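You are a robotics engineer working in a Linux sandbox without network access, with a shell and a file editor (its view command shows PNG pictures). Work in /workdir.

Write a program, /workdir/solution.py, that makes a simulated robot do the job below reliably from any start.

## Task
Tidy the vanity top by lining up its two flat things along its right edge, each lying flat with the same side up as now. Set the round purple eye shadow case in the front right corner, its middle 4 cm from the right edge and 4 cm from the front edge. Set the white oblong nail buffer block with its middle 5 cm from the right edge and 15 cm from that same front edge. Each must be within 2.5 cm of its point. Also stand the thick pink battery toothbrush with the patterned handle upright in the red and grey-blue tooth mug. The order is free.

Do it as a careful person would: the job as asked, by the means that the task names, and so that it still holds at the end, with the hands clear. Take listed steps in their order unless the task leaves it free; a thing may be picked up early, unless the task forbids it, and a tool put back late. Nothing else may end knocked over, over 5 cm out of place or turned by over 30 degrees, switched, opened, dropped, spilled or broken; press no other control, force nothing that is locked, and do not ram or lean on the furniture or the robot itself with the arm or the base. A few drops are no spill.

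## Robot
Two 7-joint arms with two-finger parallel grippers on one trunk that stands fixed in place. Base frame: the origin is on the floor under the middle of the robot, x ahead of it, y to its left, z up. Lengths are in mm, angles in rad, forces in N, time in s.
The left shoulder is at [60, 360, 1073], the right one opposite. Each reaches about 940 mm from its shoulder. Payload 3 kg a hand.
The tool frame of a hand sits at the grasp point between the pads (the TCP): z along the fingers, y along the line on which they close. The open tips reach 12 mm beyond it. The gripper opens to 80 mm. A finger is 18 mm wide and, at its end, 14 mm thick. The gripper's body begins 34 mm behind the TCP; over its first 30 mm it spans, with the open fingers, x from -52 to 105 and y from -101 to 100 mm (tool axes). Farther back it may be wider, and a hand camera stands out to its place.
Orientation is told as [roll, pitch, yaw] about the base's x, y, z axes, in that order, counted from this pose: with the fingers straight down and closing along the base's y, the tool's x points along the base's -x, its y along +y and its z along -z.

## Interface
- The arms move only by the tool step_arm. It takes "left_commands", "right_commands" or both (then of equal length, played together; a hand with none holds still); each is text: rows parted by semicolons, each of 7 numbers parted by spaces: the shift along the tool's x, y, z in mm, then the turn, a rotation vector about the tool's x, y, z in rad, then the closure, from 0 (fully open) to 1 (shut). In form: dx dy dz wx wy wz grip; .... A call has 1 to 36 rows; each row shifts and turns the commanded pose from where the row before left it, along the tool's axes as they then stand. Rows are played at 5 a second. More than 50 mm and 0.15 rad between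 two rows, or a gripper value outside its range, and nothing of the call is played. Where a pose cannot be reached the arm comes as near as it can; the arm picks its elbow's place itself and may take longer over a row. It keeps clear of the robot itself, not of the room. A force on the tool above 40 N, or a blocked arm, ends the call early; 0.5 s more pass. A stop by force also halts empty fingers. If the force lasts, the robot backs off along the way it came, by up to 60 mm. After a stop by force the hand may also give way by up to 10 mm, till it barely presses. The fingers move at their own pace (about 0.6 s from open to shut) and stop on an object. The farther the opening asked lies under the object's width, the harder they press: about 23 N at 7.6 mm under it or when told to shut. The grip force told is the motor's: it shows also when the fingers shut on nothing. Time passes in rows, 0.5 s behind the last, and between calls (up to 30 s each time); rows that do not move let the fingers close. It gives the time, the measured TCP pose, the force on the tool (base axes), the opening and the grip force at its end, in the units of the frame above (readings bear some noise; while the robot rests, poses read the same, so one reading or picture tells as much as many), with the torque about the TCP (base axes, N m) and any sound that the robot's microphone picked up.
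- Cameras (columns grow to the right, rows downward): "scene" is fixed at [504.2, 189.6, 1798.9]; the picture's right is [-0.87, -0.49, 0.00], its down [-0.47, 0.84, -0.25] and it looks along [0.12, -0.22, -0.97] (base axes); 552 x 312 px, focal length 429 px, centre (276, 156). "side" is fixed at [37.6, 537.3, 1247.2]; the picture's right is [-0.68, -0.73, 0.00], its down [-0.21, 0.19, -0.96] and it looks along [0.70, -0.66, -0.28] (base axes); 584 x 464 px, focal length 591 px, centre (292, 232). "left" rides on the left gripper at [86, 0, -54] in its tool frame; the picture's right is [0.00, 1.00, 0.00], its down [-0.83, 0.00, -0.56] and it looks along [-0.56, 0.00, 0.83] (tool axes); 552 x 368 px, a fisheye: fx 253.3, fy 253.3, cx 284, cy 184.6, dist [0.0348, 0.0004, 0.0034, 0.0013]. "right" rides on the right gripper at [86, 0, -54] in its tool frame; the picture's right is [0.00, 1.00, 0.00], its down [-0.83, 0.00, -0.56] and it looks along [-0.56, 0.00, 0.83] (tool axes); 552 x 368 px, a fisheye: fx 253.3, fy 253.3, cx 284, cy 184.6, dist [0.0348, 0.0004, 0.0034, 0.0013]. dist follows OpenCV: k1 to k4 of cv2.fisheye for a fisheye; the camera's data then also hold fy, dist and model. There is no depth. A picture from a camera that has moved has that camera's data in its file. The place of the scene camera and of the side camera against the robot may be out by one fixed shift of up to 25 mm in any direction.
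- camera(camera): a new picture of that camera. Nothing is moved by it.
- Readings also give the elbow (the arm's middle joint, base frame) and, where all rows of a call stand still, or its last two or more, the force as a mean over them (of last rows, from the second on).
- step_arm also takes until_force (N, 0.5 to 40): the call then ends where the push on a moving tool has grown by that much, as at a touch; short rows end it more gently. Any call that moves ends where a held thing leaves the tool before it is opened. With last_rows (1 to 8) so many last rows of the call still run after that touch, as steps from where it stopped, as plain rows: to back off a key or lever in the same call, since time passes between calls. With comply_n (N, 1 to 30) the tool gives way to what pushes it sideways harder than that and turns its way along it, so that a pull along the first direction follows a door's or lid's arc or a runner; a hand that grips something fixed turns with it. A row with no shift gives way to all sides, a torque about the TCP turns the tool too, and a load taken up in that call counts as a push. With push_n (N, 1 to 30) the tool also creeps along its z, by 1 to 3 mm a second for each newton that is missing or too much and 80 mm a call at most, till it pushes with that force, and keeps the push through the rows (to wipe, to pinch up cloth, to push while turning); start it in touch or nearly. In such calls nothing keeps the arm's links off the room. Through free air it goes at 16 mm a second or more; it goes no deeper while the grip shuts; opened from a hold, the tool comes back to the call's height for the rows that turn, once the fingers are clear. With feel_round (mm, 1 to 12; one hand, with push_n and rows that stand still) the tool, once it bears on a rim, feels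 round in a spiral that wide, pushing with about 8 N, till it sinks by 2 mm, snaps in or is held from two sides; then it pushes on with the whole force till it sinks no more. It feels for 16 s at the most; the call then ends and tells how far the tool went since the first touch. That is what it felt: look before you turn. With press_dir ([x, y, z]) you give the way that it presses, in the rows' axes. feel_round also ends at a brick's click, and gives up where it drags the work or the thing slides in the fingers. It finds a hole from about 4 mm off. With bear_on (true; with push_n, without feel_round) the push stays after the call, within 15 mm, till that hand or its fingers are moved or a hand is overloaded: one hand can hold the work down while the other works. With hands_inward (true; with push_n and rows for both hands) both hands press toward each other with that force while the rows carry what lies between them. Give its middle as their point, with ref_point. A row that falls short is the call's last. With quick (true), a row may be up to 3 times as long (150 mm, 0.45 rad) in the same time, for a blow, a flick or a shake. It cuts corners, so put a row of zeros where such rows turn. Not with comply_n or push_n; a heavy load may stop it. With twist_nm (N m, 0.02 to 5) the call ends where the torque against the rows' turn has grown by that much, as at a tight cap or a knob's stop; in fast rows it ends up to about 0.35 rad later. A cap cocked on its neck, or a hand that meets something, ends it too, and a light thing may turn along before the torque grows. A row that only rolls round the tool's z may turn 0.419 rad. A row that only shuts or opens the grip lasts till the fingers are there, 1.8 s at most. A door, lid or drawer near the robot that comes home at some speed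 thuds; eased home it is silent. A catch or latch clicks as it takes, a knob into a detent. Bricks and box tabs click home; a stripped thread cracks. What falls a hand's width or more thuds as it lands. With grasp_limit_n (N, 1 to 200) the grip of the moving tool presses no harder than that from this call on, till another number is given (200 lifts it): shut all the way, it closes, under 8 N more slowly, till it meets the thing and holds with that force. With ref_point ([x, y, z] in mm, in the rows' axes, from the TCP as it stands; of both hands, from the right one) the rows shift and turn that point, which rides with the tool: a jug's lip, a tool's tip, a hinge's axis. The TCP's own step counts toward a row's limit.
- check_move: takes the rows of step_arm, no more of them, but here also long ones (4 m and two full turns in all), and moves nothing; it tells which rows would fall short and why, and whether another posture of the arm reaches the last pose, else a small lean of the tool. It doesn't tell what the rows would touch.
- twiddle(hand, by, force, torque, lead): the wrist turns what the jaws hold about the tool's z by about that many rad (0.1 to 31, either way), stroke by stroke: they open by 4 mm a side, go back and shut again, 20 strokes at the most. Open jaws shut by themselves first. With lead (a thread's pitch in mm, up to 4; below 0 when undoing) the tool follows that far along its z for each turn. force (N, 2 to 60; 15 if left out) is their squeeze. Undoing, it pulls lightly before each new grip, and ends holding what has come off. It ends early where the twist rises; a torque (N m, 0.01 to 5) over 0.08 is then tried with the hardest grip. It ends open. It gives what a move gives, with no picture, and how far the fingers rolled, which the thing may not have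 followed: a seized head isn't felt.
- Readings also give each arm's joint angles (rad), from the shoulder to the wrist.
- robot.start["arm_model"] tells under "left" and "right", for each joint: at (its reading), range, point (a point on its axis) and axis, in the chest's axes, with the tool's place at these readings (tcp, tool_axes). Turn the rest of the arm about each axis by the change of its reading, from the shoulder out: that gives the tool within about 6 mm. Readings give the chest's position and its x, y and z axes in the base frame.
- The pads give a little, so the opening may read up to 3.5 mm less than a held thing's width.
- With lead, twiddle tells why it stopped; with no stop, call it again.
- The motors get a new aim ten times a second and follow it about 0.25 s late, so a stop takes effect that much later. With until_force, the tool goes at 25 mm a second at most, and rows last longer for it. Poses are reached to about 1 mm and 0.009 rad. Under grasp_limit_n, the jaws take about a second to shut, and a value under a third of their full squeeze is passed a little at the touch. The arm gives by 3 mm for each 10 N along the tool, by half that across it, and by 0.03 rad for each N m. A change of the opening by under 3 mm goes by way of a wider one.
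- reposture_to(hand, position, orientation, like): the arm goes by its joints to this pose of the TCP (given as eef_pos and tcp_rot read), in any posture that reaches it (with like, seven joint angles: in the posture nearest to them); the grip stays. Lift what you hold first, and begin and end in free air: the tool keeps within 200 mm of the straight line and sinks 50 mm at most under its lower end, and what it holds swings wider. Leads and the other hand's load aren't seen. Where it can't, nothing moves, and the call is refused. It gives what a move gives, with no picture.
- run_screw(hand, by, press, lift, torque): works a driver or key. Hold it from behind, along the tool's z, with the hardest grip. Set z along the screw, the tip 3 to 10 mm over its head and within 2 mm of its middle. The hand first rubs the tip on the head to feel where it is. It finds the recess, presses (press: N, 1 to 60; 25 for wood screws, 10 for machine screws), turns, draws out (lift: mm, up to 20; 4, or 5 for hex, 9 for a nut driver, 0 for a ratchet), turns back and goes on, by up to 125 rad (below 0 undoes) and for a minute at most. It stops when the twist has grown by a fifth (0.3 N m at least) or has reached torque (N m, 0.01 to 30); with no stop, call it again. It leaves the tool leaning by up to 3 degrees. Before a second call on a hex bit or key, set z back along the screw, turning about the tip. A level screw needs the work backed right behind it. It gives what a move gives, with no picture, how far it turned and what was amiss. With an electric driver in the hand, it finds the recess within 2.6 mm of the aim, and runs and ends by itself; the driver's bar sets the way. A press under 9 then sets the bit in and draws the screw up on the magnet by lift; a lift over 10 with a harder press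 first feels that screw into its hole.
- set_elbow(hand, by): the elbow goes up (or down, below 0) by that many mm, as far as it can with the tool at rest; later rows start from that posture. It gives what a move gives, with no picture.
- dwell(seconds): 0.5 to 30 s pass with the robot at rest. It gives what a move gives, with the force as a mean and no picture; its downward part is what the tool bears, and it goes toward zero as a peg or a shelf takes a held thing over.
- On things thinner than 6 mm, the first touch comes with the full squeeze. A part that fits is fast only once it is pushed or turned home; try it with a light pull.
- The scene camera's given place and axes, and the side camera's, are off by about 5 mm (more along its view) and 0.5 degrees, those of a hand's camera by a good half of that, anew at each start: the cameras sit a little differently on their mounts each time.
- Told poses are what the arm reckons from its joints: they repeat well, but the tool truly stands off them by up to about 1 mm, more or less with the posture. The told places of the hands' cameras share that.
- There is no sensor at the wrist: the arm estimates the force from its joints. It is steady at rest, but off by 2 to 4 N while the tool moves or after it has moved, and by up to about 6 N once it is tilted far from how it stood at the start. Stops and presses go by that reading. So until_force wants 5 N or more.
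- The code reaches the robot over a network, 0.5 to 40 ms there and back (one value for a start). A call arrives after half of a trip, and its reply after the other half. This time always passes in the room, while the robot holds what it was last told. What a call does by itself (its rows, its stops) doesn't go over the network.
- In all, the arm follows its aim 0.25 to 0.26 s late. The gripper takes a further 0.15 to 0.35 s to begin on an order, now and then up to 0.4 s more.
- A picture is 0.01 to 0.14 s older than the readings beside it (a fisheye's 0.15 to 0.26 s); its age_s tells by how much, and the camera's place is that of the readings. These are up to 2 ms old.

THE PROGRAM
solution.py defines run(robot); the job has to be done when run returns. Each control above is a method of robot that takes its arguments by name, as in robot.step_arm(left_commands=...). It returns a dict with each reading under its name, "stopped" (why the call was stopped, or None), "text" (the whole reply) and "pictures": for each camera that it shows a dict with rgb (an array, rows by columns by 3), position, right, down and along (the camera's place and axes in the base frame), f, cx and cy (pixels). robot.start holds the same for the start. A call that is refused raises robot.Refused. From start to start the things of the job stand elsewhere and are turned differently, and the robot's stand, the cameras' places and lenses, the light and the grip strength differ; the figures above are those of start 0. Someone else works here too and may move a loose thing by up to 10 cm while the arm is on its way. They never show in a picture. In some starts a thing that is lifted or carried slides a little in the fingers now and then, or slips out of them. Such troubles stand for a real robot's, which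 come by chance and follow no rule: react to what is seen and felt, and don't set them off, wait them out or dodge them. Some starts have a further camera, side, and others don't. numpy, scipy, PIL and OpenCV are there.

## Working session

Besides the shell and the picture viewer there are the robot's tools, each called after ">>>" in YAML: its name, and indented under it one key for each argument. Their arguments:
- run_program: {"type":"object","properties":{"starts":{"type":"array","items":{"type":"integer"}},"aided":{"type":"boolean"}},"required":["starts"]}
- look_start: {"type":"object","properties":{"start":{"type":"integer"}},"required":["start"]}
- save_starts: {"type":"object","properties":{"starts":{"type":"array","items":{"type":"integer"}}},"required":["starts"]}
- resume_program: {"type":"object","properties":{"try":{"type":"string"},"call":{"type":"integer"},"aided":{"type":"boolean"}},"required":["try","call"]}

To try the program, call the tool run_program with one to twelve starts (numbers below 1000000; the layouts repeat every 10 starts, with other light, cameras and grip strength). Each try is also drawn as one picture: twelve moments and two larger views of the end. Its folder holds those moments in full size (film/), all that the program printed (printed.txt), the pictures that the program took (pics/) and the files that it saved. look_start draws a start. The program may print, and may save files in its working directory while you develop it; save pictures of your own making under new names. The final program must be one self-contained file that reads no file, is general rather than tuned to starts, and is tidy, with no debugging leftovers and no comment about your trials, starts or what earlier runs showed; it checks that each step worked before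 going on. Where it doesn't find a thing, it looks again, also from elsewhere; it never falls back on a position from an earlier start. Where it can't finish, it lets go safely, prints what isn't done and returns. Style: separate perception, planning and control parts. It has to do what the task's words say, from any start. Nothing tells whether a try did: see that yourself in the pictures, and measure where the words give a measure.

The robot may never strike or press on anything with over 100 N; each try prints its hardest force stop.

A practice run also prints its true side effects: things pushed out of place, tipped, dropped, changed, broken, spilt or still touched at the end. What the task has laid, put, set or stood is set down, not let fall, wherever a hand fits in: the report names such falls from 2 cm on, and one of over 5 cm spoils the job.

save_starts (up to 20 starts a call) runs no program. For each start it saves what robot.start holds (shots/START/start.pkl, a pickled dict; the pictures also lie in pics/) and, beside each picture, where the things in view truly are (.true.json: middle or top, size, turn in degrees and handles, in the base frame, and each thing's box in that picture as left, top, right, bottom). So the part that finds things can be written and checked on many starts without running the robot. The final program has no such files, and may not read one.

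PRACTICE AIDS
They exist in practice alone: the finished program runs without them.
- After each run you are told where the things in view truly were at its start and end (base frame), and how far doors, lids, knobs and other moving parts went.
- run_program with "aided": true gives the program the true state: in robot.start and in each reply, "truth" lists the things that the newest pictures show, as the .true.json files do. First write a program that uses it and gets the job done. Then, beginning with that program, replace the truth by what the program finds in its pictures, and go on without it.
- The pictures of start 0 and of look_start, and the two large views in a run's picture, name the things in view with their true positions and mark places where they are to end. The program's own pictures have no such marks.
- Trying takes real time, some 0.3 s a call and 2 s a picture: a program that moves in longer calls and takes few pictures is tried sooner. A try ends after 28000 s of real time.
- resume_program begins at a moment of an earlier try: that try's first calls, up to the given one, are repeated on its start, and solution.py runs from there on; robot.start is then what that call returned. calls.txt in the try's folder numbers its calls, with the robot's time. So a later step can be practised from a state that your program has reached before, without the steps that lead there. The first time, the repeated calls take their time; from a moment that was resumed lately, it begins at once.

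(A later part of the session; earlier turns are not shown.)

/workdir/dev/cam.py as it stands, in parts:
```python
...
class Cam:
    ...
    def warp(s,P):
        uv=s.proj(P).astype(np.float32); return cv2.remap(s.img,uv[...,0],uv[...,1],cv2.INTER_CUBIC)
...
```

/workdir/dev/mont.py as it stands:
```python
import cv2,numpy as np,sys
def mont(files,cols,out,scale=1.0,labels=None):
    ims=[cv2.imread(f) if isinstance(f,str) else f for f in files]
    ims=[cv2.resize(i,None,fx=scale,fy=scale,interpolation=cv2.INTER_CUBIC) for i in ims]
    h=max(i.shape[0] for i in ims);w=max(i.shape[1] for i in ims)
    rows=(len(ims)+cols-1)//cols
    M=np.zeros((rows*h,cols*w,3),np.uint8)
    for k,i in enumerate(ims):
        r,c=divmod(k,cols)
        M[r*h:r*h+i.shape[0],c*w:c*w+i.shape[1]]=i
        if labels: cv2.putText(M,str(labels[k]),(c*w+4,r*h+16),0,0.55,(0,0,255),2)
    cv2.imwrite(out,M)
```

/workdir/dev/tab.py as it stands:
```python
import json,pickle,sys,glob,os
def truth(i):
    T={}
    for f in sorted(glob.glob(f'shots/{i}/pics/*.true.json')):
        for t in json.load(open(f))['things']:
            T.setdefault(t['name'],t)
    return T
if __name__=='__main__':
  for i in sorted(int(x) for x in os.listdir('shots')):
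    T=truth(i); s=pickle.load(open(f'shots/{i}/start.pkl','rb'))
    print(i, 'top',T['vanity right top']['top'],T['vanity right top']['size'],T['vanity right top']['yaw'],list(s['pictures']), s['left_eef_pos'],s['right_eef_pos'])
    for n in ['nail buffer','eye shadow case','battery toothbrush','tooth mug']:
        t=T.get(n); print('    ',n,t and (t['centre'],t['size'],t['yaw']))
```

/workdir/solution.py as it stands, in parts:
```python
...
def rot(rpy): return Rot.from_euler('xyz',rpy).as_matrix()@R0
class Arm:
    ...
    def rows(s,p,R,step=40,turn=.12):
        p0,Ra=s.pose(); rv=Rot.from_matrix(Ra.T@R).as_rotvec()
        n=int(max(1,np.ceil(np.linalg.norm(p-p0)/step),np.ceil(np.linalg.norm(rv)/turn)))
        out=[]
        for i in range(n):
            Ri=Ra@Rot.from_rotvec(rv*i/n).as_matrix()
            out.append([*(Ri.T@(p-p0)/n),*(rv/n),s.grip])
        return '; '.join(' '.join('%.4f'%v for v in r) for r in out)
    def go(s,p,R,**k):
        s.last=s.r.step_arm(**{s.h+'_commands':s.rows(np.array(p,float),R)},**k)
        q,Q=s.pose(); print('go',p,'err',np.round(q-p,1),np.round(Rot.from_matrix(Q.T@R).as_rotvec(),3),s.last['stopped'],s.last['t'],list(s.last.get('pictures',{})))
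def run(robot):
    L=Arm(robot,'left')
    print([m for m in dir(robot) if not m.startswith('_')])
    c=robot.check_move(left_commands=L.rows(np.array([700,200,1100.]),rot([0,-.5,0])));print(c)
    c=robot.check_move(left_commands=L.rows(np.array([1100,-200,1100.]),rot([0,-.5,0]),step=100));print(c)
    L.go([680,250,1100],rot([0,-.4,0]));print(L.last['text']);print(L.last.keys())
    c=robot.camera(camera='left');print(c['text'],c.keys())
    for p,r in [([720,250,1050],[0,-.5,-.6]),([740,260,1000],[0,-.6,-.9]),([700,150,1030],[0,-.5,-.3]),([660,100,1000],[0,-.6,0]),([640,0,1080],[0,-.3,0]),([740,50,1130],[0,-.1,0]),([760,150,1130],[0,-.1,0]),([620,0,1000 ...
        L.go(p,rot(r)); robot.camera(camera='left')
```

View /workdir/dev/z.png

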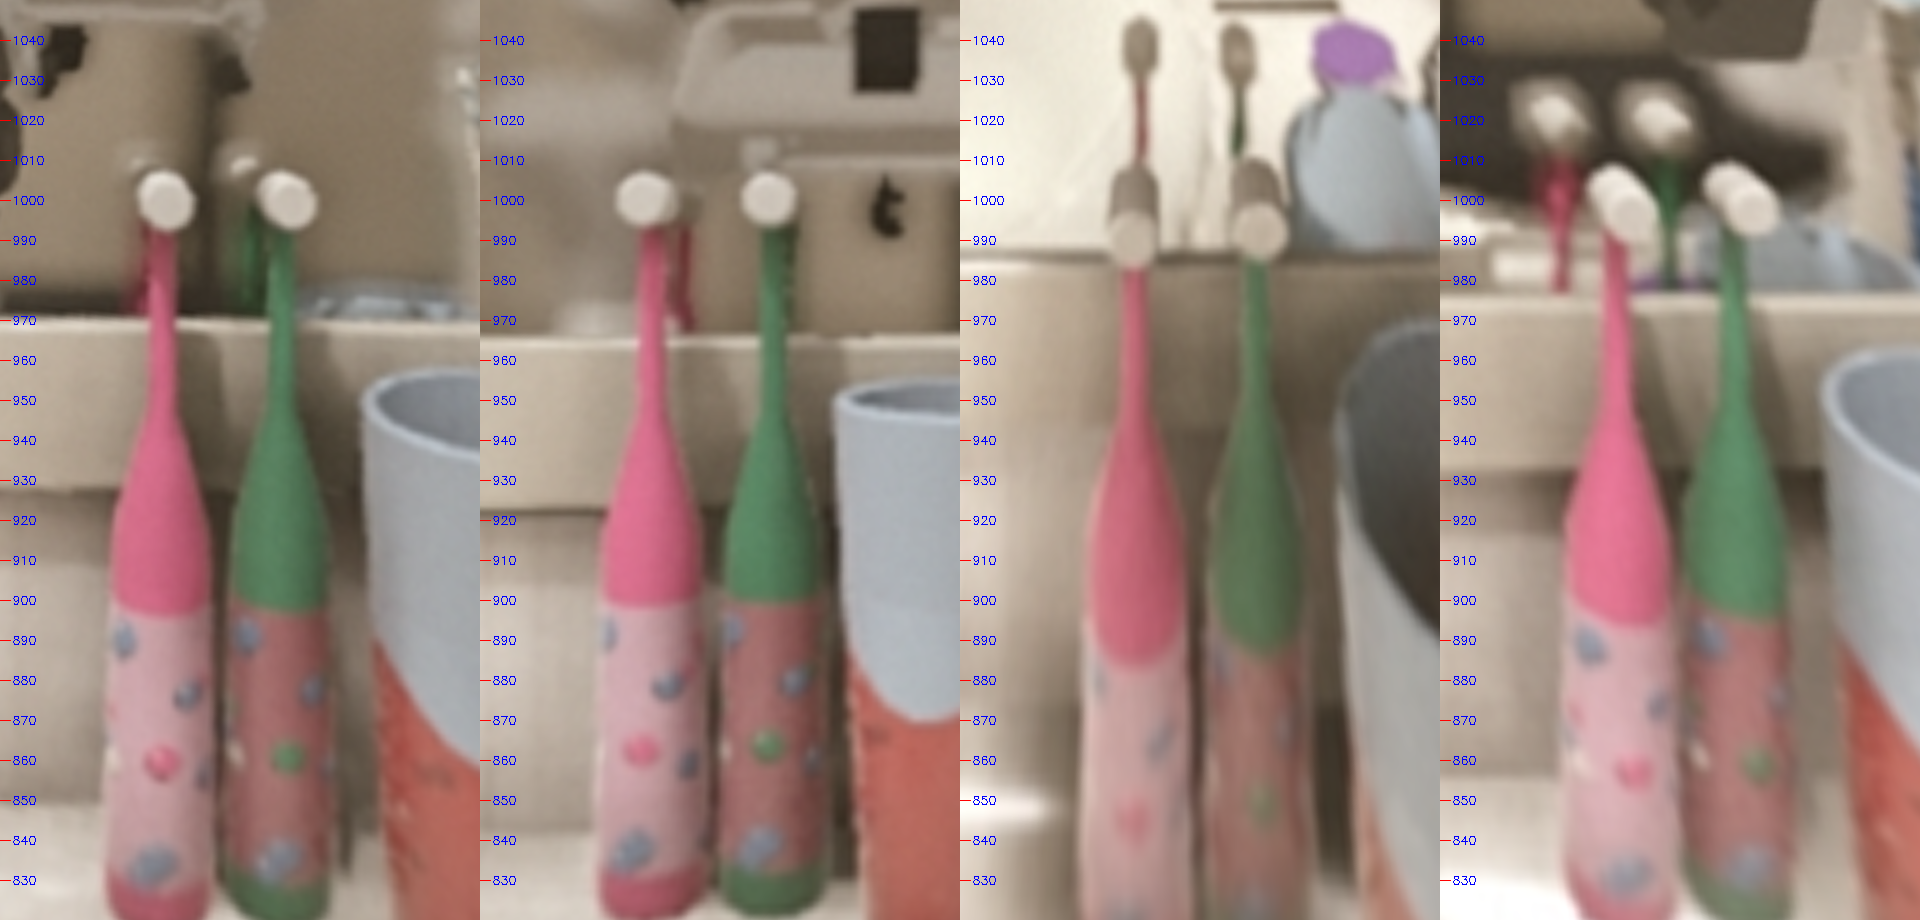

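```bash
cd /workdir; python3 - <<'E'
s=open('solution.py').read()
s=s[:s.index('def run')]
open('dev/base.py','w').write(s)
s+='''
def run(robot):
    L=Arm(robot,'left');R=Arm(robot,'right')
    L.go([500,170,1200],rot([0,0,0]))
    R.last=L.last
    R.go([500,-60,1260],rot([0,-.98,np.pi/2]))
    robot.camera(camera='right')
    L.grip=.8
    L.go([500,170,1200],rot([0,0,np.pi/2]))
    print(L.last['text'])
    robot.camera(camera='right');robot.camera(camera='left')
    L.go([500,120,1215],rot([0,0,-np.pi/2]))
    print(L.last['text'])
    robot.camera(camera='right')
    L.grip=1
    L.go([500,120,1215],rot([0,0,-np.pi/2]))
    print(L.last['text'])
    robot.dwell(seconds=1)
    robot.camera(camera='left');robot.camera(camera='side')
'''
open('solution.py','w').write(s)
E
```

```text
(no output)
```

>>> run_program:
  starts: [0]

```text
start 0: the program ran to its end; ended at 14 s after 12 calls; force stops 0; side effects: none; picture: runs/003_start0/film.png
truly, at the start (base frame, mm): nail buffer middle [577.0, 76.0, 838.0], turned -90.0 degrees; vanity right top top [650.0, 0.0, 830.0], turned -90.0 degrees; eye shadow case middle [638.0, 37.0, 835.0], turned -12.0 degrees; battery toothbrush middle [856.0, 157.0, 919.0], turned -90.0 degrees; tooth mug middle [839.0, 78.0, 893.0], turned -90.0 degrees; lotion bottle pump middle [717.0, -326.0, 993.0], slid to -0.0 (shut 0.0, open 13.0); deodorant can cap middle [674.0, -448.0, 961.0], turned -80.0 degrees; lotion bottle pump middle [816.0, -318.0, 1033.0], slid to -0.0 (shut 0.0, open 13.0); washbasin tap lever middle [827.0, 398.0, 937.0], turned to -0.0 degrees (shut 0.0, open 28.0); deodorant can cap middle [668.0, -362.0, 856.0], turned -90.0 degrees; toothbrush middle [760.0, -42.0,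 938.0], turned -141.0 degrees; mouth rinse bottle flip lid middle [804.0, -41.0, 1000.0], turned to -0.0 degrees (shut 0.0, open 150.0); toothbrush middle [752.0, -25.0, 938.0], turned -165.0 degrees; toothbrush middle [773.0, -53.0, 938.0], turned -122.0 degrees; toothbrush middle [751.0, -8.0, 938.0], turned 175.0 degrees; lotion bottle middle [724.0, -328.0, 866.0], turned -105.0 degrees
truly, at the end (base frame, mm): nail buffer middle [577.0, 76.0, 838.0], turned -90.0 degrees; vanity right top top [650.0, 0.0, 830.0], turned -90.0 degrees; eye shadow case middle [638.0, 37.0, 835.0], turned -12.0 degrees; battery toothbrush middle [856.0, 157.0, 919.0], turned -90.0 degrees; tooth mug middle [839.0, 78.0, 893.0], turned -90.0 degrees; toothbrush middle [756.0, 9.0, 938.0], turned 153.0 degrees; toothbrush middle [751.0, -8.0, 938.0], turned 175.0 degrees; mouth rinse bottle flip lid middle [804.0, -41.0, 1000.0], turned to -0.0 degrees (shut 0.0, open 150.0); toothbrush middle [752.0, -25.0, 938.0], turned -165.0 degrees; eye shadow case lid middle [638.0, 37.0, 843.0], turned to -0.0 degrees (shut 0.0, open 125.0); toothbrush middle [760.0, -42.0, 938.0], turned -141.0 degrees; toothbrush middle [773.0, -53.0, 938.0], turned -122.0 degrees; toothbrush middle [822.0, 28.0, 938.0], turned 60.0 degrees; toothpaste tube middle [786.0, 17.0, 920.0], turned -15.0 degrees; lotion bottle pump middle [717.0, -326.0, 993.0], slid to -0.0 (shut 0.0, open 13.0)
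truly, parts that move: lotion bottle pump slides from 0 (shut) to 13 (open) mm: -0 at the start, -0 to -0 on the way, -0 at the end; washbasin tap lever turns from 0 (shut) to 28 (open) degrees: -0 at the start, -0 to -0 on the way, -0 at the end; mouth rinse bottle flip lid turns from 0 (shut) to 150 (open) degrees: -0 at the start, -0 to -0 on the way, -0 at the end; eye shadow case lid turns from 0 (shut) to 125 (open) degrees: -0 at the start, -0 to -0 on the way, -0 at the end
 328.1, 1398.1]
right_eef_pos: [500.3, -60.3, 1260.1]
right_tcp_rot: [0.004, -0.981, 1.566]
right_contact_force: [-2.4, 1.6, -0.2]
right_torque: [-0.17, -0.18, -0.19]
right_finger_gap: 80.0
right_grip_force: 0.2
right_joint angles: [0.663, -0.323, -0.264, 2.154, 0.955, 1.061, -1.562]
right_elbow: [54.0, -392.1, 1398.1]
left joints allow a turn about the tool's z of: [5.585, -0.175]
chest position: [0.0, -0.2, 1073.0]
chest axes: [[1.0, 0.0, 0.0], [0.0, 1.0, 0.0], [0.0, 0.0, 1.0]]
go [500, 120, 1215] err [ -0.7  34.3 -11. ] [ 2.000e-03 -1.000e-03 -2.087e+00] None 11.1 []
t: 11.1
left_eef_pos: [499.3, 154.3, 1204.0]
left_tcp_rot: [0.0, 0.002, 2.625]
left_contact_force: [-0.2, 0.2, -1.4]
left_torque: [0.01, 0.03, 0.1]
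left_finger_gap: 16.1
left_grip_force: 0.0
left_joint angles: [-1.866, -1.723, 0.618, 1.845, 1.449, 2.524, 2.07]
left_elbow: [200.1, 65.1, 1091.0]
left hand out of reach, approached as far as the arm can: row 10 (row 10: joint 2, 7 at its end (1 is at the shoulder); short by 2.0 mm and 0.105 rad)
right_eef_pos: [500.1, -60.5, 1260.2]
right_tcp_rot: [0.004, -0.981, 1.566]
right_contact_force: [-3.0, 1.5, 0.5]
right_torque: [-0.27, -0.09, -0.14]
right_finger_gap: 80.0
right_grip_force: 0.1
right_joint angles: [0.663, -0.323, -0.264, 2.154, 0.955, 1.061, -1.562]
right_elbow: [54.0, -392.1, 1398.1]
left joints allow a turn about the tool's z of: [6.283, 0.0]
chest position: [0.0, -0.2, 1073.0]
chest axes: [[1.0, -0.0001, 0.0], [0.0001, 1.0, 0.0], [0.0, 0.0, 1.0]]
go [500, 120, 1215] err [ -0.8  34.2 -10.9] [ 2.000e-03 -1.000e-03 -2.087e+00] None 12.3 []
t: 12.3
left_eef_pos: [499.2, 154.2, 1204.1]
left_tcp_rot: [0.0, 0.002, 2.625]
left_contact_force: [-1.4, -0.2, -1.0]
left_torque: [-0.01, -0.05, 0.12]
left_finger_gap: 0.0
left_grip_force: 17.9
left_joint angles: [-1.866, -1.723, 0.62, 1.845, 1.447, 2.524, 2.072]
left_elbow: [199.0, 64.9, 1092.0]
left hand out of reach, approached as far as the arm can: row 1 (row 1: joint 2, 7 at its end (1 is at the shoulder); short by 3.0 mm and 0.105 rad)
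right_eef_pos: [500.2, -60.3, 1260.1]
right_tcp_rot: [0.004, -0.981, 1.566]
right_contact_force: [-2.7, 1.5, 0.2]
right_torque: [-0.24, -0.06, -0.07]
right_finger_gap: 80.0
right_grip_force: 0.0
right_joint angles: [0.663, -0.323, -0.264, 2.154, 0.955, 1.061, -1.562]
right_elbow: [54.0, -392.1, 1398.1]
left joints allow a turn about the tool's z of: [6.283, 0.0]
chest position: [0.0, -0.2, 1073.0]
chest axes: [[1.0, 0.0, 0.0], [0.0, 1.0, 0.0], [0.0, 0.0, 1.0]]
```

```bash
cd /workdir; ls runs/003_start0/pics; grep -A3 "^go" runs/003_start0/printed.txt | head -30; python3 - <<'E'
import sys,glob;sys.path.insert(0,'dev')
from cam import *
from mont import *
f=sorted(glob.glob('runs/003_start0/pics/*right.png'))
print(f)
ims=[]
for n in f[1:3]:
    c=Cam(n)
    xx,zz=np.meshgrid(np.arange(370,630,.3),np.arange(1420,1170,-.3))
    im=c.warp(np.stack([xx,np.full_like(xx,170),zz],-1))
    for z in range(1180,1420,10): cv2.line(im,(0,int((1420-z)/.3)),(10,int((1420-z)/.3)),(0,0,255));cv2.putText(im,str(z-1200),(12,int((1420-z)/.3)+4),0,.4,(255,0,0))
    for x in range(380,630,10): cv2.line(im,(int((x-370)/.3),820),(int((x-370)/.3),833),(0,0,255));cv2.putText(im,str(x-500),(int((x-370)/.3)-12,815),0,.35,(255,0,0))
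    ims.append(im)
g=sorted(glob.glob('runs/003_start0/pics/*left.png'))
ims+= [cv2.resize(cv2.imread(x),None,fx=1.5,fy=1.5) for x in g[1:3]]
mont(ims,2,'dev/z.png')
E
```

```text
000_left.json
000_left.png
000_right.json
000_right.png
000_scene.json
000_scene.png
000_side.json
000_side.png
004_right.json
004_right.png
006_right.json
006_right.png
007_left.json
007_left.png
010_right.json
010_right.png
013_left.json
013_left.png
014_side.json
014_side.png
go [500, 170, 1200] err [-0.5  0.3 -0.1] [ 0.002 -0.002  0.002] None 1.6 []
go [500, -60, 1260] err [0.3 0.  0.3] [0.002 0.001 0.001] None 5.0 []
go [500, 170, 1200] err [-0.1  0.2  0.1] [ 0.002 -0.004  0.002] None 8.4 []
t: 8.4
left_eef_pos: [499.9, 170.2, 1200.1]
left_tcp_rot: [0.002, 0.004, 1.573]
--
go [500, 120, 1215] err [ -0.7  34.3 -11. ] [ 2.000e-03 -1.000e-03 -2.087e+00] None 11.1 []
t: 11.1
left_eef_pos: [499.3, 154.3, 1204.0]
left_tcp_rot: [0.0, 0.002, 2.625]
--
go [500, 120, 1215] err [ -0.8  34.2 -10.9] [ 2.000e-03 -1.000e-03 -2.087e+00] None 12.3 []
t: 12.3
left_eef_pos: [499.2, 154.2, 1204.1]
left_tcp_rot: [0.0, 0.002, 2.625]
['runs/003_start0/pics/000_right.png', 'runs/003_start0/pics/004_right.png', 'runs/003_start0/pics/006_right.png', 'runs/003_start0/pics/010_right.png']
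```

View /workdir/dev/z.png

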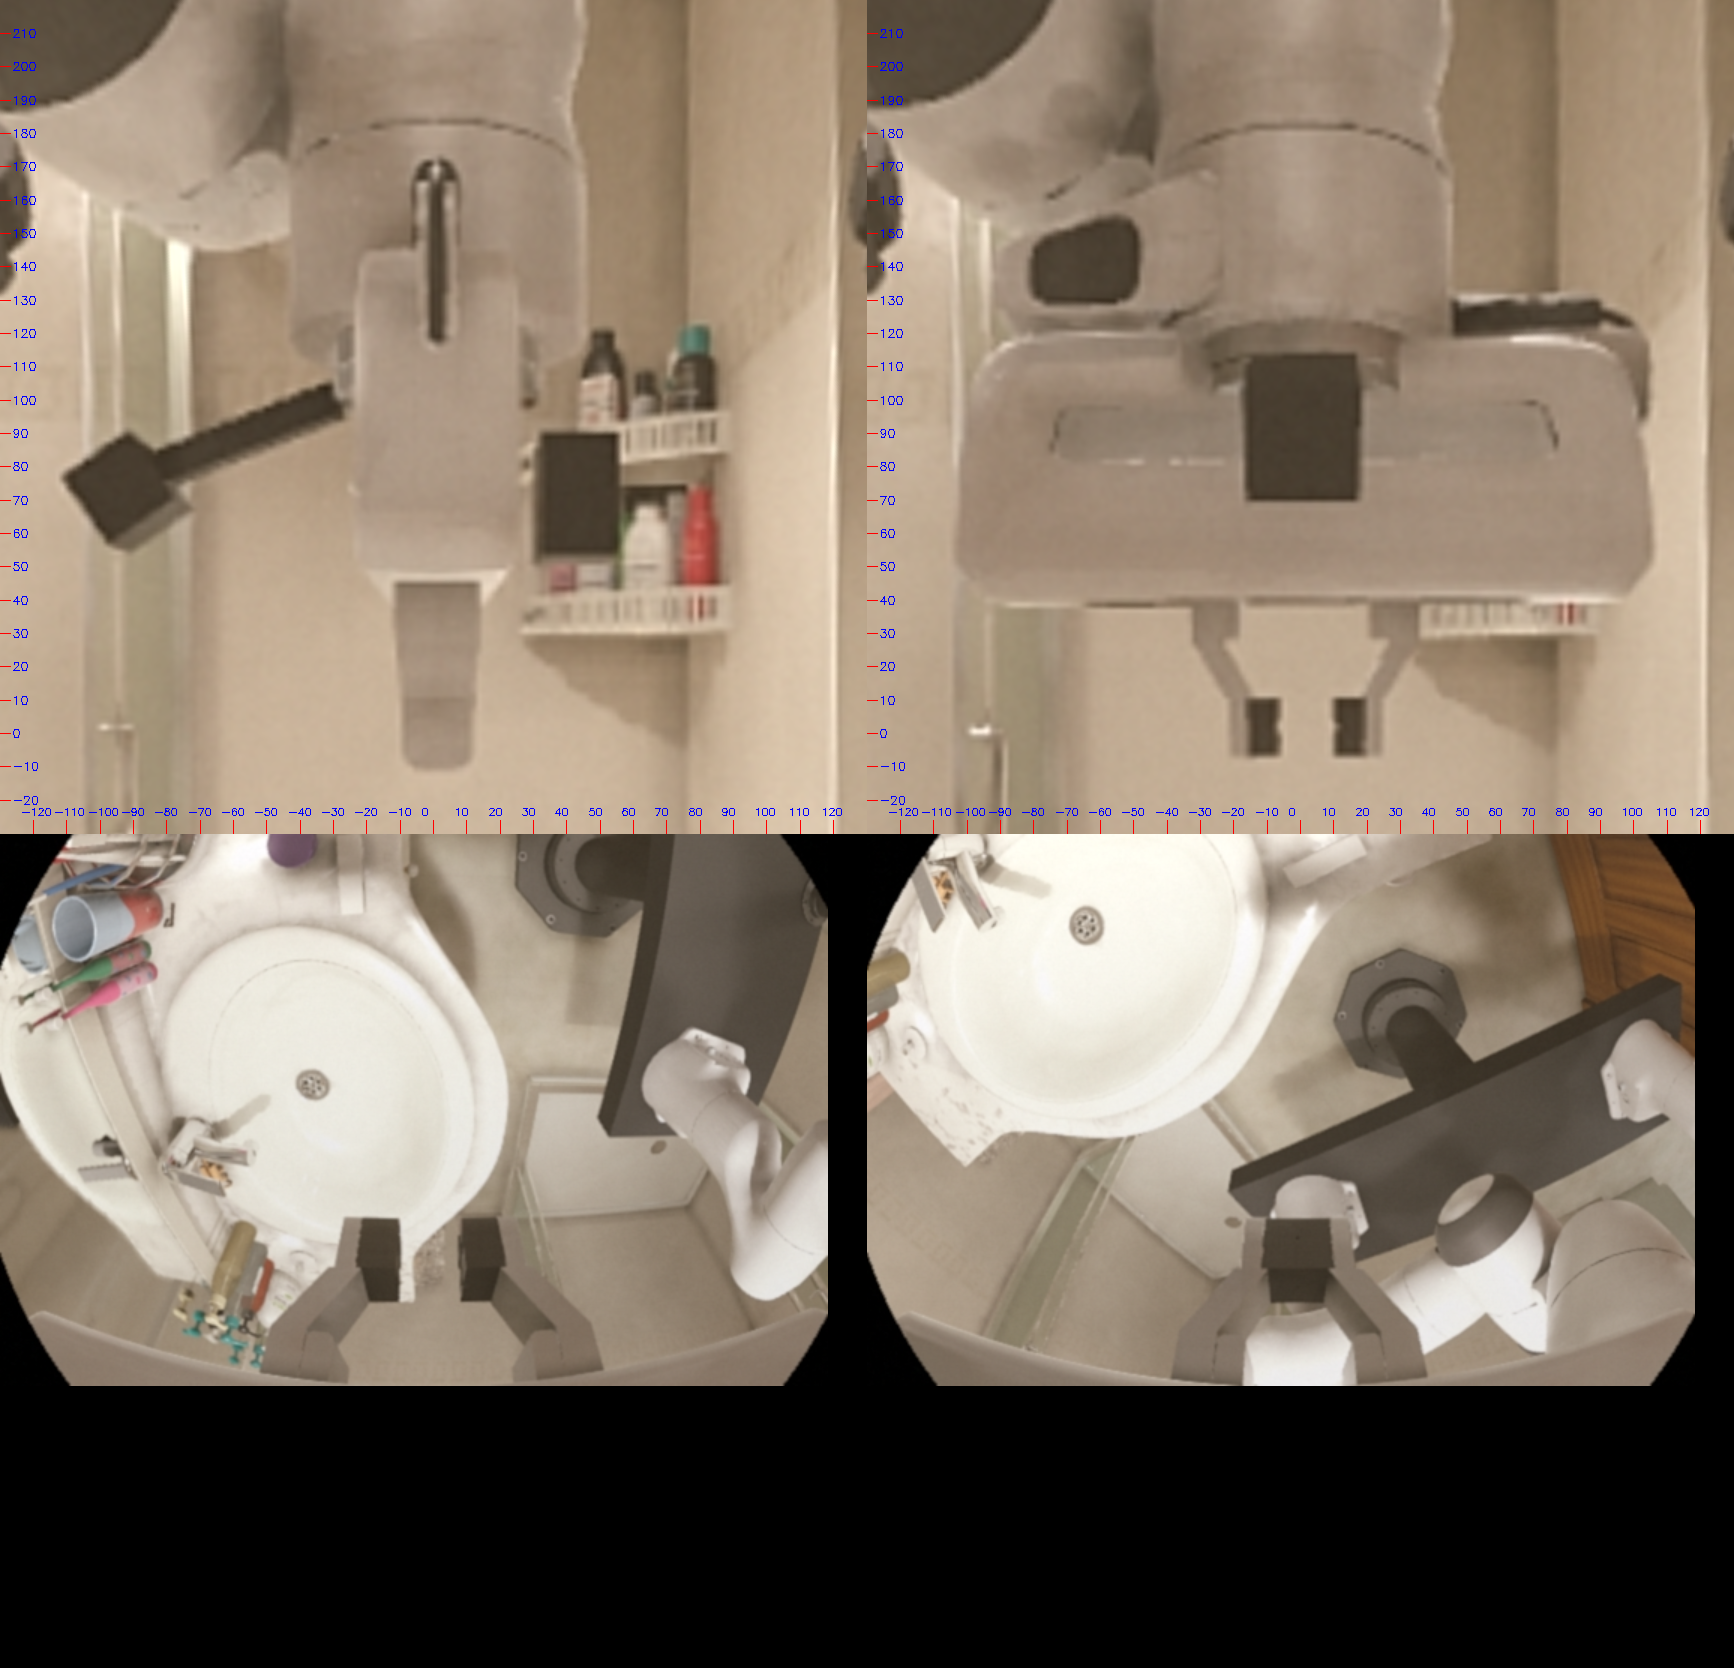

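```bash
cd /workdir; cat > dev/clear.py <<'E'
import numpy as np
from scipy.spatial.transform import Rotation as Rot
from scipy.optimize import differential_evolution
R0=np.diag([-1.,1,-1])
def box(x,y,z,st=5):
    g=[np.linspace(a,b,max(2,int(np.ceil(abs(b-a)/st))+1)) for a,b in (x,y,z)]
    P=np.stack(np.meshgrid(*g,indexing='ij'),-1)
    m=np.ones(P.shape[:3],bool);m[1:-1,1:-1,1:-1]=False
    return P[m]
def hand(g):
    P=[box((-21,21),(-101,101),(-105,-36),7),box((-52,-30),(-14,14),(-90,-54),10),box((75,108),(-14,14),(-87,-52),10)]
    a=np.linspace(0,6.28,20)
    P+= [np.c_[46*np.cos(a),46*np.sin(a),np.full(20,z)] for z in (-110,-150,-200,-260)]
    body=np.vstack(P);F=[]
    for s in(-1,1):
        for z in np.arange(-36,11,3.):
            o=np.interp(z,[-27,-9],[26,14]);i=np.interp(z,[-27,-9],[11,0]);w=np.interp(z,[-27,-9],[10.5,9])
            for x in np.linspace(-w,w,5):
                for y in (i,o): F.append([x,s*(g/2+y),z])
    return body,np.array(F)
def cap(P,a,b,r):
    a=np.array(a,float);d=np.array(b)-a;t=np.clip((P-a)@d/(d@d),0,1)
    return np.linalg.norm(P-a-t[:,None]*d,axis=1)-r
obs={}
for i,(x,y,w) in enumerate([(230,85,-165),(229,102,175),(234,119,153),(238,68,-141),(251,57,-122),(299.5,138,60),(316,72,-33)]):
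    d=np.array([19*np.cos(np.radians(w)),19*np.sin(np.radians(w)),96]);c=np.array([x,y,938]);obs['tb%d'%i]=(c-d,c+d,7)
for k in np.linspace(-1,1,5): obs['white%.1f'%k]=((264+8*k,127-2*k,850),(264+21*k,127-5.6*k,1000),4)
obs['red']=((300,110,850),(306,127,1032),5);obs['red2']=((300,100,850),(315,90,1032),5)
obs['green']=((336,237,850),(336,237,915),14);obs['gneck']=((336,237,915),(336,237,1000),3.5);obs['ghead']=((331,237,1001),(338,237,1001),7.5)
a=np.linspace(0,2*np.pi,13)
for i in range(12): obs['rim%d'%i]=((317+31*np.cos(a[i]),188+31*np.sin(a[i]),953),(317+31*np.cos(a[i+1]),188+31*np.sin(a[i+1]),953),2)
def clr(P):
    D={k:cap(P,*v).min() for k,v in obs.items()};D['mirror']=(np.where(P[:,2]<966,354,358)-P[:,0]).min()
    k=min(D,key=D.get);return D[k],k
def pose(th,psi): return Rot.from_euler('xyz',[0,-th,-psi],degrees=True).as_matrix()@R0
if __name__=='__main__':
  B16,F16=hand(16);B,F=hand(20)
  for th in (35,45,55,60,65,75):
   for h in (140,146,152):
    best=max(((min(clr(B16@pose(th,ps).T+[334,267,830+h])[0],3+clr(F16@pose(th,ps).T+[334,267,830+h]-3*pose(th,ps)[:,2])[0]),ps) for ps in range(0,35,3)))
    ps=best[1];R=pose(th,ps)
    s=f'th {th} h {h} pick psi {ps} body %.1f %s fing %.1f %s'%(*clr(B16@R.T+[334,267,830+h]),*clr(F16@R.T+[334,267,830+h]-3*R[:,2]))
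    for lean in (0,6,11):
        def f(v,show=False):
            ps,az=v;u=np.array([np.cos(np.radians(az)),np.sin(np.radians(az)),0])
            L=Rot.from_rotvec(np.cross([0,0,1],u)*np.radians(lean)).as_matrix()
            foot=np.array([317,188,838])+u*(6 if lean==0 else (16-118*np.tan(np.radians(lean)) if lean>5 else 0))
            R=L@pose(th,ps);p=foot+L[:,2]*h-3*R[:,2]
            c=clr(B@R.T+p)
            return c if show else -c[0]
        G=[(f((ps,az)),ps,az) for ps in range(0,55,4) for az in range(75,200,15)]
        _,ps,az=min(G);s+=' | lean %d psi %d az %d: %.1f %s'%(lean,ps,az,*f((ps,az),True))
    print(s,flush=True)
E
python3 dev/clear.py
```

```text
th 35 h 140 pick psi 12 body 5.1 ghead fing 3.0 ghead | lean 0 psi 12 az 105: 0.0 tb5 | lean 6 psi 28 az 105: 3.9 mirror | lean 11 psi 24 az 105: 6.9 white-1.0
th 35 h 146 pick psi 12 body 6.4 mirror fing 0.4 ghead | lean 0 psi 12 az 180: 2.6 white-0.5 | lean 6 psi 20 az 90: 7.8 tb2 | lean 11 psi 20 az 90: 11.3 mirror
th 35 h 152 pick psi 12 body 6.4 mirror fing -0.3 ghead | lean 0 psi 16 az 165: 5.9 white-0.5 | lean 6 psi 20 az 90: 9.8 tb2 | lean 11 psi 12 az 105: 11.4 tb2
th 45 h 140 pick psi 9 body 8.0 ghead fing 3.8 gneck | lean 0 psi 32 az 105: -0.3 tb2 | lean 6 psi 32 az 120: 5.7 tb2 | lean 11 psi 28 az 105: 8.8 white-1.0
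th 45 h 146 pick psi 12 body 12.4 tb5 fing 3.4 gneck | lean 0 psi 32 az 105: -0.2 tb2 | lean 6 psi 28 az 105: 7.4 tb2 | lean 11 psi 28 az 105: 10.5 tb2
th 45 h 152 pick psi 15 body 8.1 mirror fing 3.0 gneck | lean 0 psi 0 az 165: 2.4 white0.5 | lean 6 psi 28 az 105: 7.7 tb2 | lean 11 psi 24 az 90: 11.5 mirror
th 55 h 140 pick psi 0 body 7.6 tb5 fing 4.5 gneck | lean 0 psi 36 az 120: 0.7 mirror | lean 6 psi 32 az 105: 9.8 tb2 | lean 11 psi 44 az 165: 11.8 tb2
th 55 h 146 pick psi 6 body 10.2 tb5 fing 4.1 gneck | lean 0 psi 32 az 75: 0.8 white-1.0 | lean 6 psi 32 az 105: 10.2 mirror | lean 11 psi 44 az 165: 11.7 tb2
th 55 h 152 pick psi 9 body 12.0 tb5 fing 3.5 ghead | lean 0 psi 32 az 75: 1.2 tb2 | lean 6 psi 32 az 105: 10.4 mirror | lean 11 psi 36 az 120: 11.9 tb2
th 60 h 140 pick psi 0 body 8.5 tb5 fing 4.5 gneck | lean 0 psi 36 az 105: 2.0 mirror | lean 6 psi 32 az 105: 9.8 tb2 | lean 11 psi 44 az 165: 14.1 mirror
th 60 h 146 pick psi 3 body 9.3 tb5 fing 4.4 gneck | lean 0 psi 36 az 105: 2.0 mirror | lean 6 psi 32 az 105: 10.2 tb2 | lean 11 psi 44 az 165: 15.0 tb2
th 60 h 152 pick psi 9 body 14.0 tb5 fing 3.8 gneck | lean 0 psi 36 az 105: 2.0 mirror | lean 6 psi 32 az 105: 10.7 tb2 | lean 11 psi 44 az 165: 15.0 tb2
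th 65 h 140 pick psi 0 body 9.1 tb5 fing 4.5 gneck | lean 0 psi 36 az 90: 3.0 mirror | lean 6 psi 44 az 165: 11.2 mirror | lean 11 psi 44 az 165: 16.0 mirror
th 65 h 146 pick psi 0 body 8.2 tb5 fing 4.5 gneck | lean 0 psi 36 az 90: 3.0 mirror | lean 6 psi 44 az 165: 11.8 mirror | lean 11 psi 44 az 165: 17.1 mirror
th 65 h 152 pick psi 6 body 12.0 tb5 fing 4.1 gneck | lean 0 psi 36 az 90: 3.0 mirror | lean 6 psi 44 az 165: 12.4 tb2 | lean 11 psi 44 az 165: 18.2 tb2
th 75 h 140 pick psi 24 body 9.7 mirror fing 4.0 gneck | lean 0 psi 36 az 75: 4.0 tb2 | lean 6 psi 40 az 135: 15.8 mirror | lean 11 psi 44 az 180: 20.4 mirror
th 75 h 146 pick psi 0 body 9.3 tb5 fing 4.5 gneck | lean 0 psi 36 az 75: 4.2 tb2 | lean 6 psi 44 az 180: 16.2 tb2 | lean 11 psi 44 az 180: 20.4 tb2
th 75 h 152 pick psi 3 body 11.5 tb5 fing 4.4 gneck | lean 0 psi 36 az 75: 4.2 tb2 | lean 6 psi 44 az 165: 16.0 mirror | lean 11 psi 44 az 165: 21.3 mirror
```

```bash
cd /workdir; cat >> dev/tab.py <<'E'
def frame(i):
    import numpy as np
    v=truth(i)['vanity right top'];a=np.radians(v['yaw']+90); R=np.array([[np.cos(a),-np.sin(a),0],[np.sin(a),np.cos(a),0],[0,0,1]])
    return np.array([*v['top'][:2],0])+R@[-128,-110,0],R
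E
python3 - <<'E'
import sys;sys.path.insert(0,'dev')
from cam import *
from tab import *
s=.8
xx,yy=np.meshgrid(np.arange(420,-200,-s),np.arange(1100,-100,-s),indexing='ij')
out=[]
for cams,z in ((['left'],830),(['right','scene'],830)):
    A=[]
    for i in range(20):
        o,R=frame(i)
        for c in cams:
            C=Cam(f'shots/{i}/pics/000_{c}.png');P=np.stack([xx,yy,np.full_like(xx,z)],-1)@R.T+o
            im=C.warp(P).astype(np.float32);im[im.sum(-1)<10]=np.nan;A.append(im.astype(np.float16))
    im=np.nan_to_num(np.nanmean(np.array(A),0,dtype=np.float32));im=np.clip((im-80)*1.6,0,255).astype(np.uint8)
    for x in range(-200,420,50):
        for y in range(-100,1100,50):
            cv2.circle(im,(int((1100-y)/s),int((420-x)/s)),1,(0,0,255),-1)
        cv2.putText(im,str(x),(2,int((420-x)/s)+4),0,.4,(255,0,0))
    for y in range(-100,1100,50): cv2.putText(im,str(y),(int((1100-y)/s)-10,12),0,.4,(255,0,0))
    out.append(im)
cv2.imwrite('dev/z.png',np.vstack(out))
E
```

```text
<stdin>:14: RuntimeWarning: Mean of empty slice
```

View /workdir/dev/z.png

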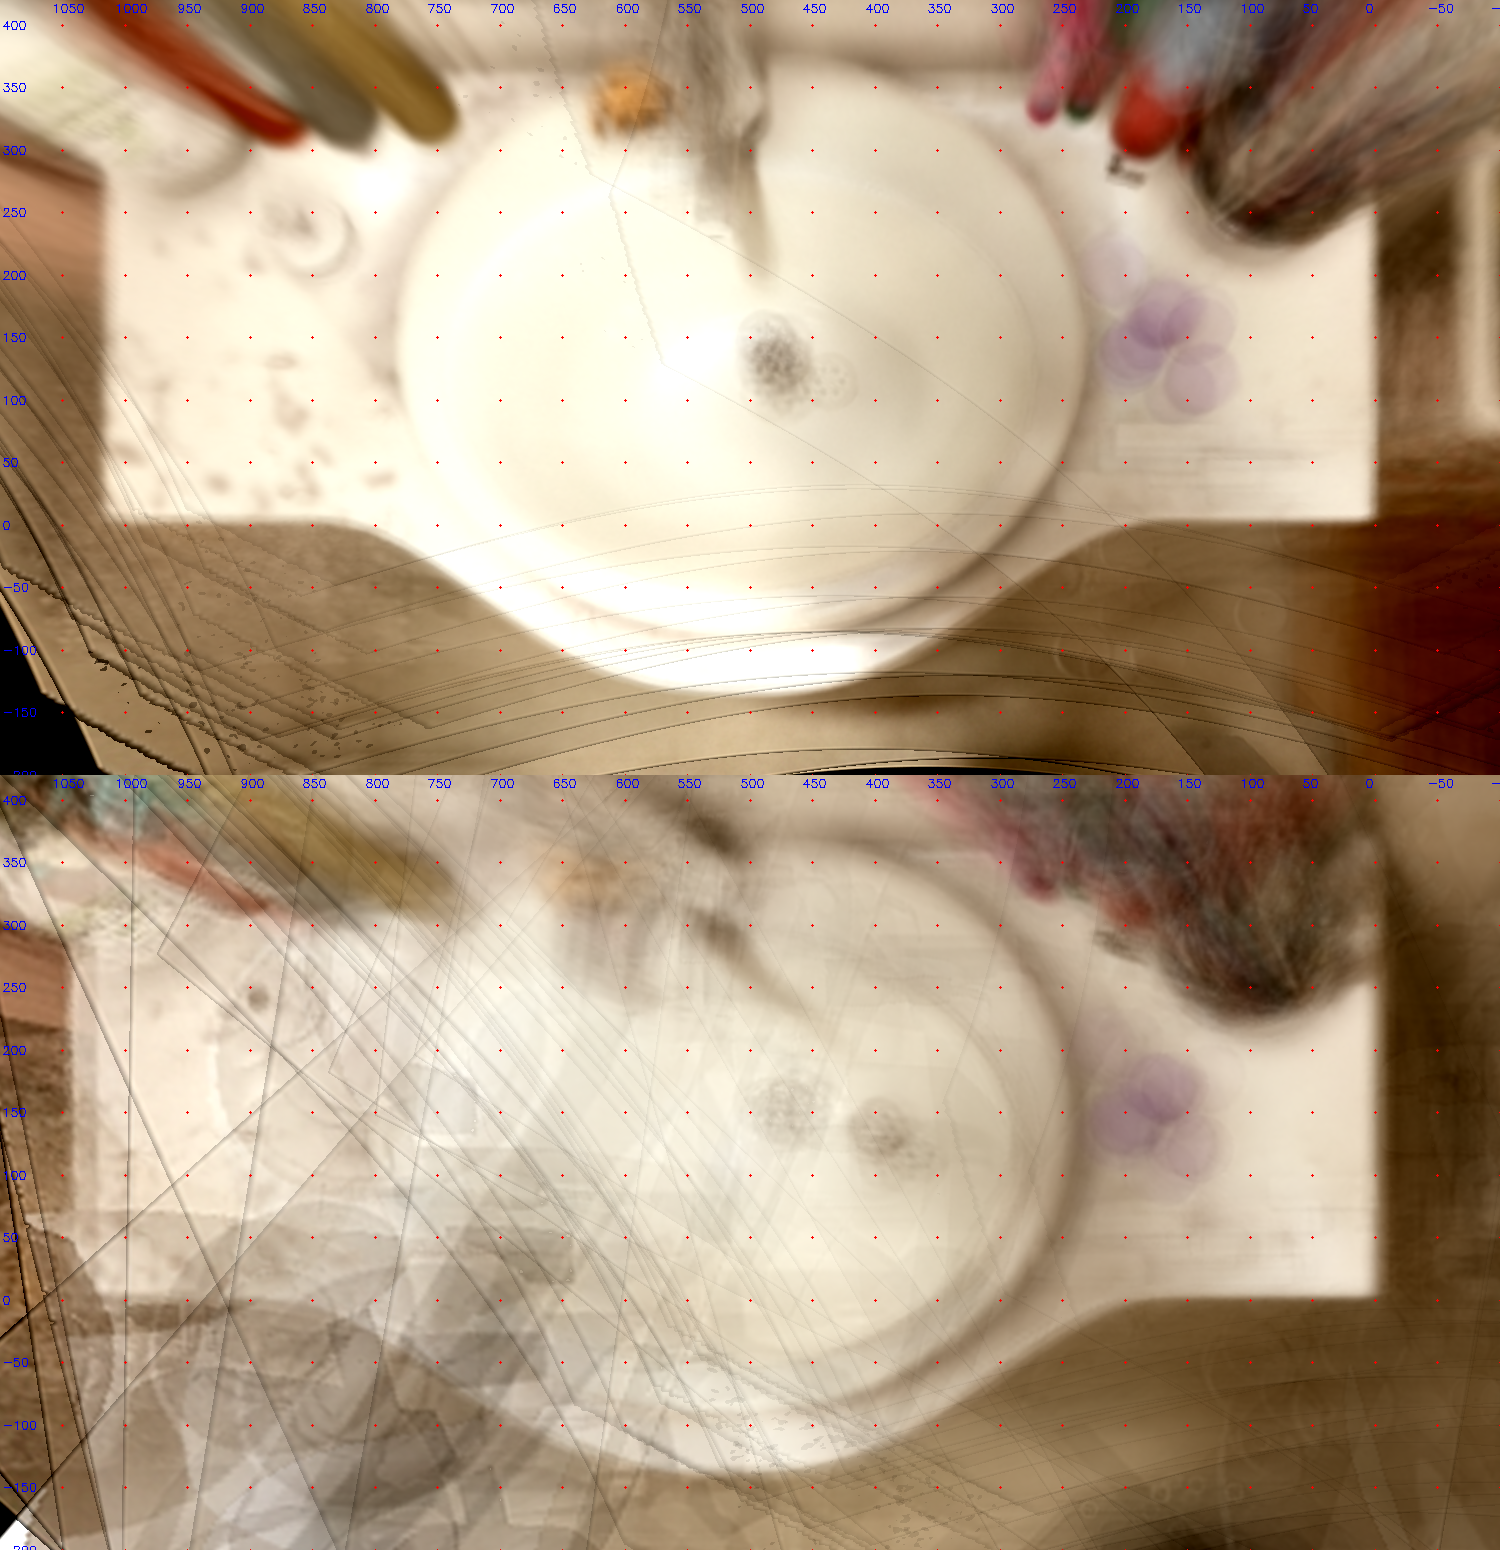

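```bash
cd /workdir; cp dev/base.py solution.py; cat >> solution.py <<'E'
O=np.array([522,-110,0.])
def info(L,t=''):
    r=L.last;print(t,np.round(np.array(r['left_eef_pos'])-O,1),r['left_tcp_rot'],'F',r['left_contact_force'],'gap',r['left_finger_gap'],r['left_grip_force'],r['stopped'],r['t'])
def raw(L,rows,**k):
    L.last=L.r.step_arm(left_commands='; '.join(' '.join('%.4f'%v for v in r) for r in rows),**k)
def tr(r,n): return [(np.round(np.array(t['centre'])-O),t.get('tilt')) for t in r['truth'] if t['name']==n]
def run(robot):
    L=Arm(robot,'left');L.grip=1
    import builtins
    def go(p,R,**k):
        L.last=robot.step_arm(left_commands=L.rows(O+p,R,**{a:k.pop(a) for a in ('step',) if a in k}),**k)
    go([70,70,1000],rot([0,0,0]))
    for i in range(6):
        raw(L,[[0,30*(-1)**i,0,0,0,0,1]]);info(L,'dr')
    for p in ([70,70],[140,250],[140,275],[140,310]):
        go([*p,900],rot([0,0,0]));go([*p,880],rot([0,0,0]))
        raw(L,[[0,0,3,0,0,0,1]]*22,until_force=6);info(L,'touch')
        raw(L,[[0,0,0,0,0,0,1]]*3);info(L,'still')
        raw(L,[[0,0,-5,0,0,0,1]]);info(L,'up5')
        go([*p,900],rot([0,0,0]))
    L.grip=1-16/80
    R=rot([0,-np.radians(55),-np.radians(8)])
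    g=np.array([334,267,980.])-2*R[:,2]
    go([150,300,1080],R)
    go(g-90*R[:,2],R);robot.camera(camera='left')
    go(g-30*R[:,2],R,step=15);robot.camera(camera='left');info(L)
    go(g,R,step=5);robot.camera(camera='left');info(L)
    raw(L,[[0,0,0,0,0,0,1]]*3);info(L,'shut')
    go2=go;L.grip=1
    go(g+[0,0,6],R,step=3);info(L)
    go(g+[-35,10,12],R,step=10);info(L)
    go(g+[-45,0,150],R,step=20);info(L)
    r=robot.camera(camera='left');print(tr(r,'battery toothbrush'))
    u=np.array([np.cos(2.6),np.sin(2.6),0]);lean=np.radians(10)
    M=Rot.from_rotvec(np.cross([0,0,1],u)*lean).as_matrix()
    foot=np.array([317,188,839])-5*u
    R2=M@rot([0,-np.radians(55),-np.radians(40)]);p=foot+150*M[:,2]-2*R2[:,2]
    go(p+135*M[:,2],R2,step=15);info(L)
    r=robot.camera(camera='left');print(tr(r,'battery toothbrush'))
    go(p+12*M[:,2],R2,step=10,until_force=8);info(L);robot.camera(camera='side')
    r=robot.camera(camera='left');print(tr(r,'battery toothbrush'))
    go(p-6*M[:,2],R2,step=2,until_force=5);info(L);print(p)
    r=robot.camera(camera='left');print(tr(r,'battery toothbrush'))
    L.grip=1-26/80
    raw(L,[[0,0,0,0,0,0,L.grip]]*3);info(L,'open')
    p=L.pose()[0]-O
    go(p-60*R2[:,2],R2,step=10)
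    r=robot.camera(camera='left');print(tr(r,'battery toothbrush'),tr(r,'tooth mug'));print(L.last['left_joint angles'],L.last['left_elbow'])
E
```

```text
(no output)
```

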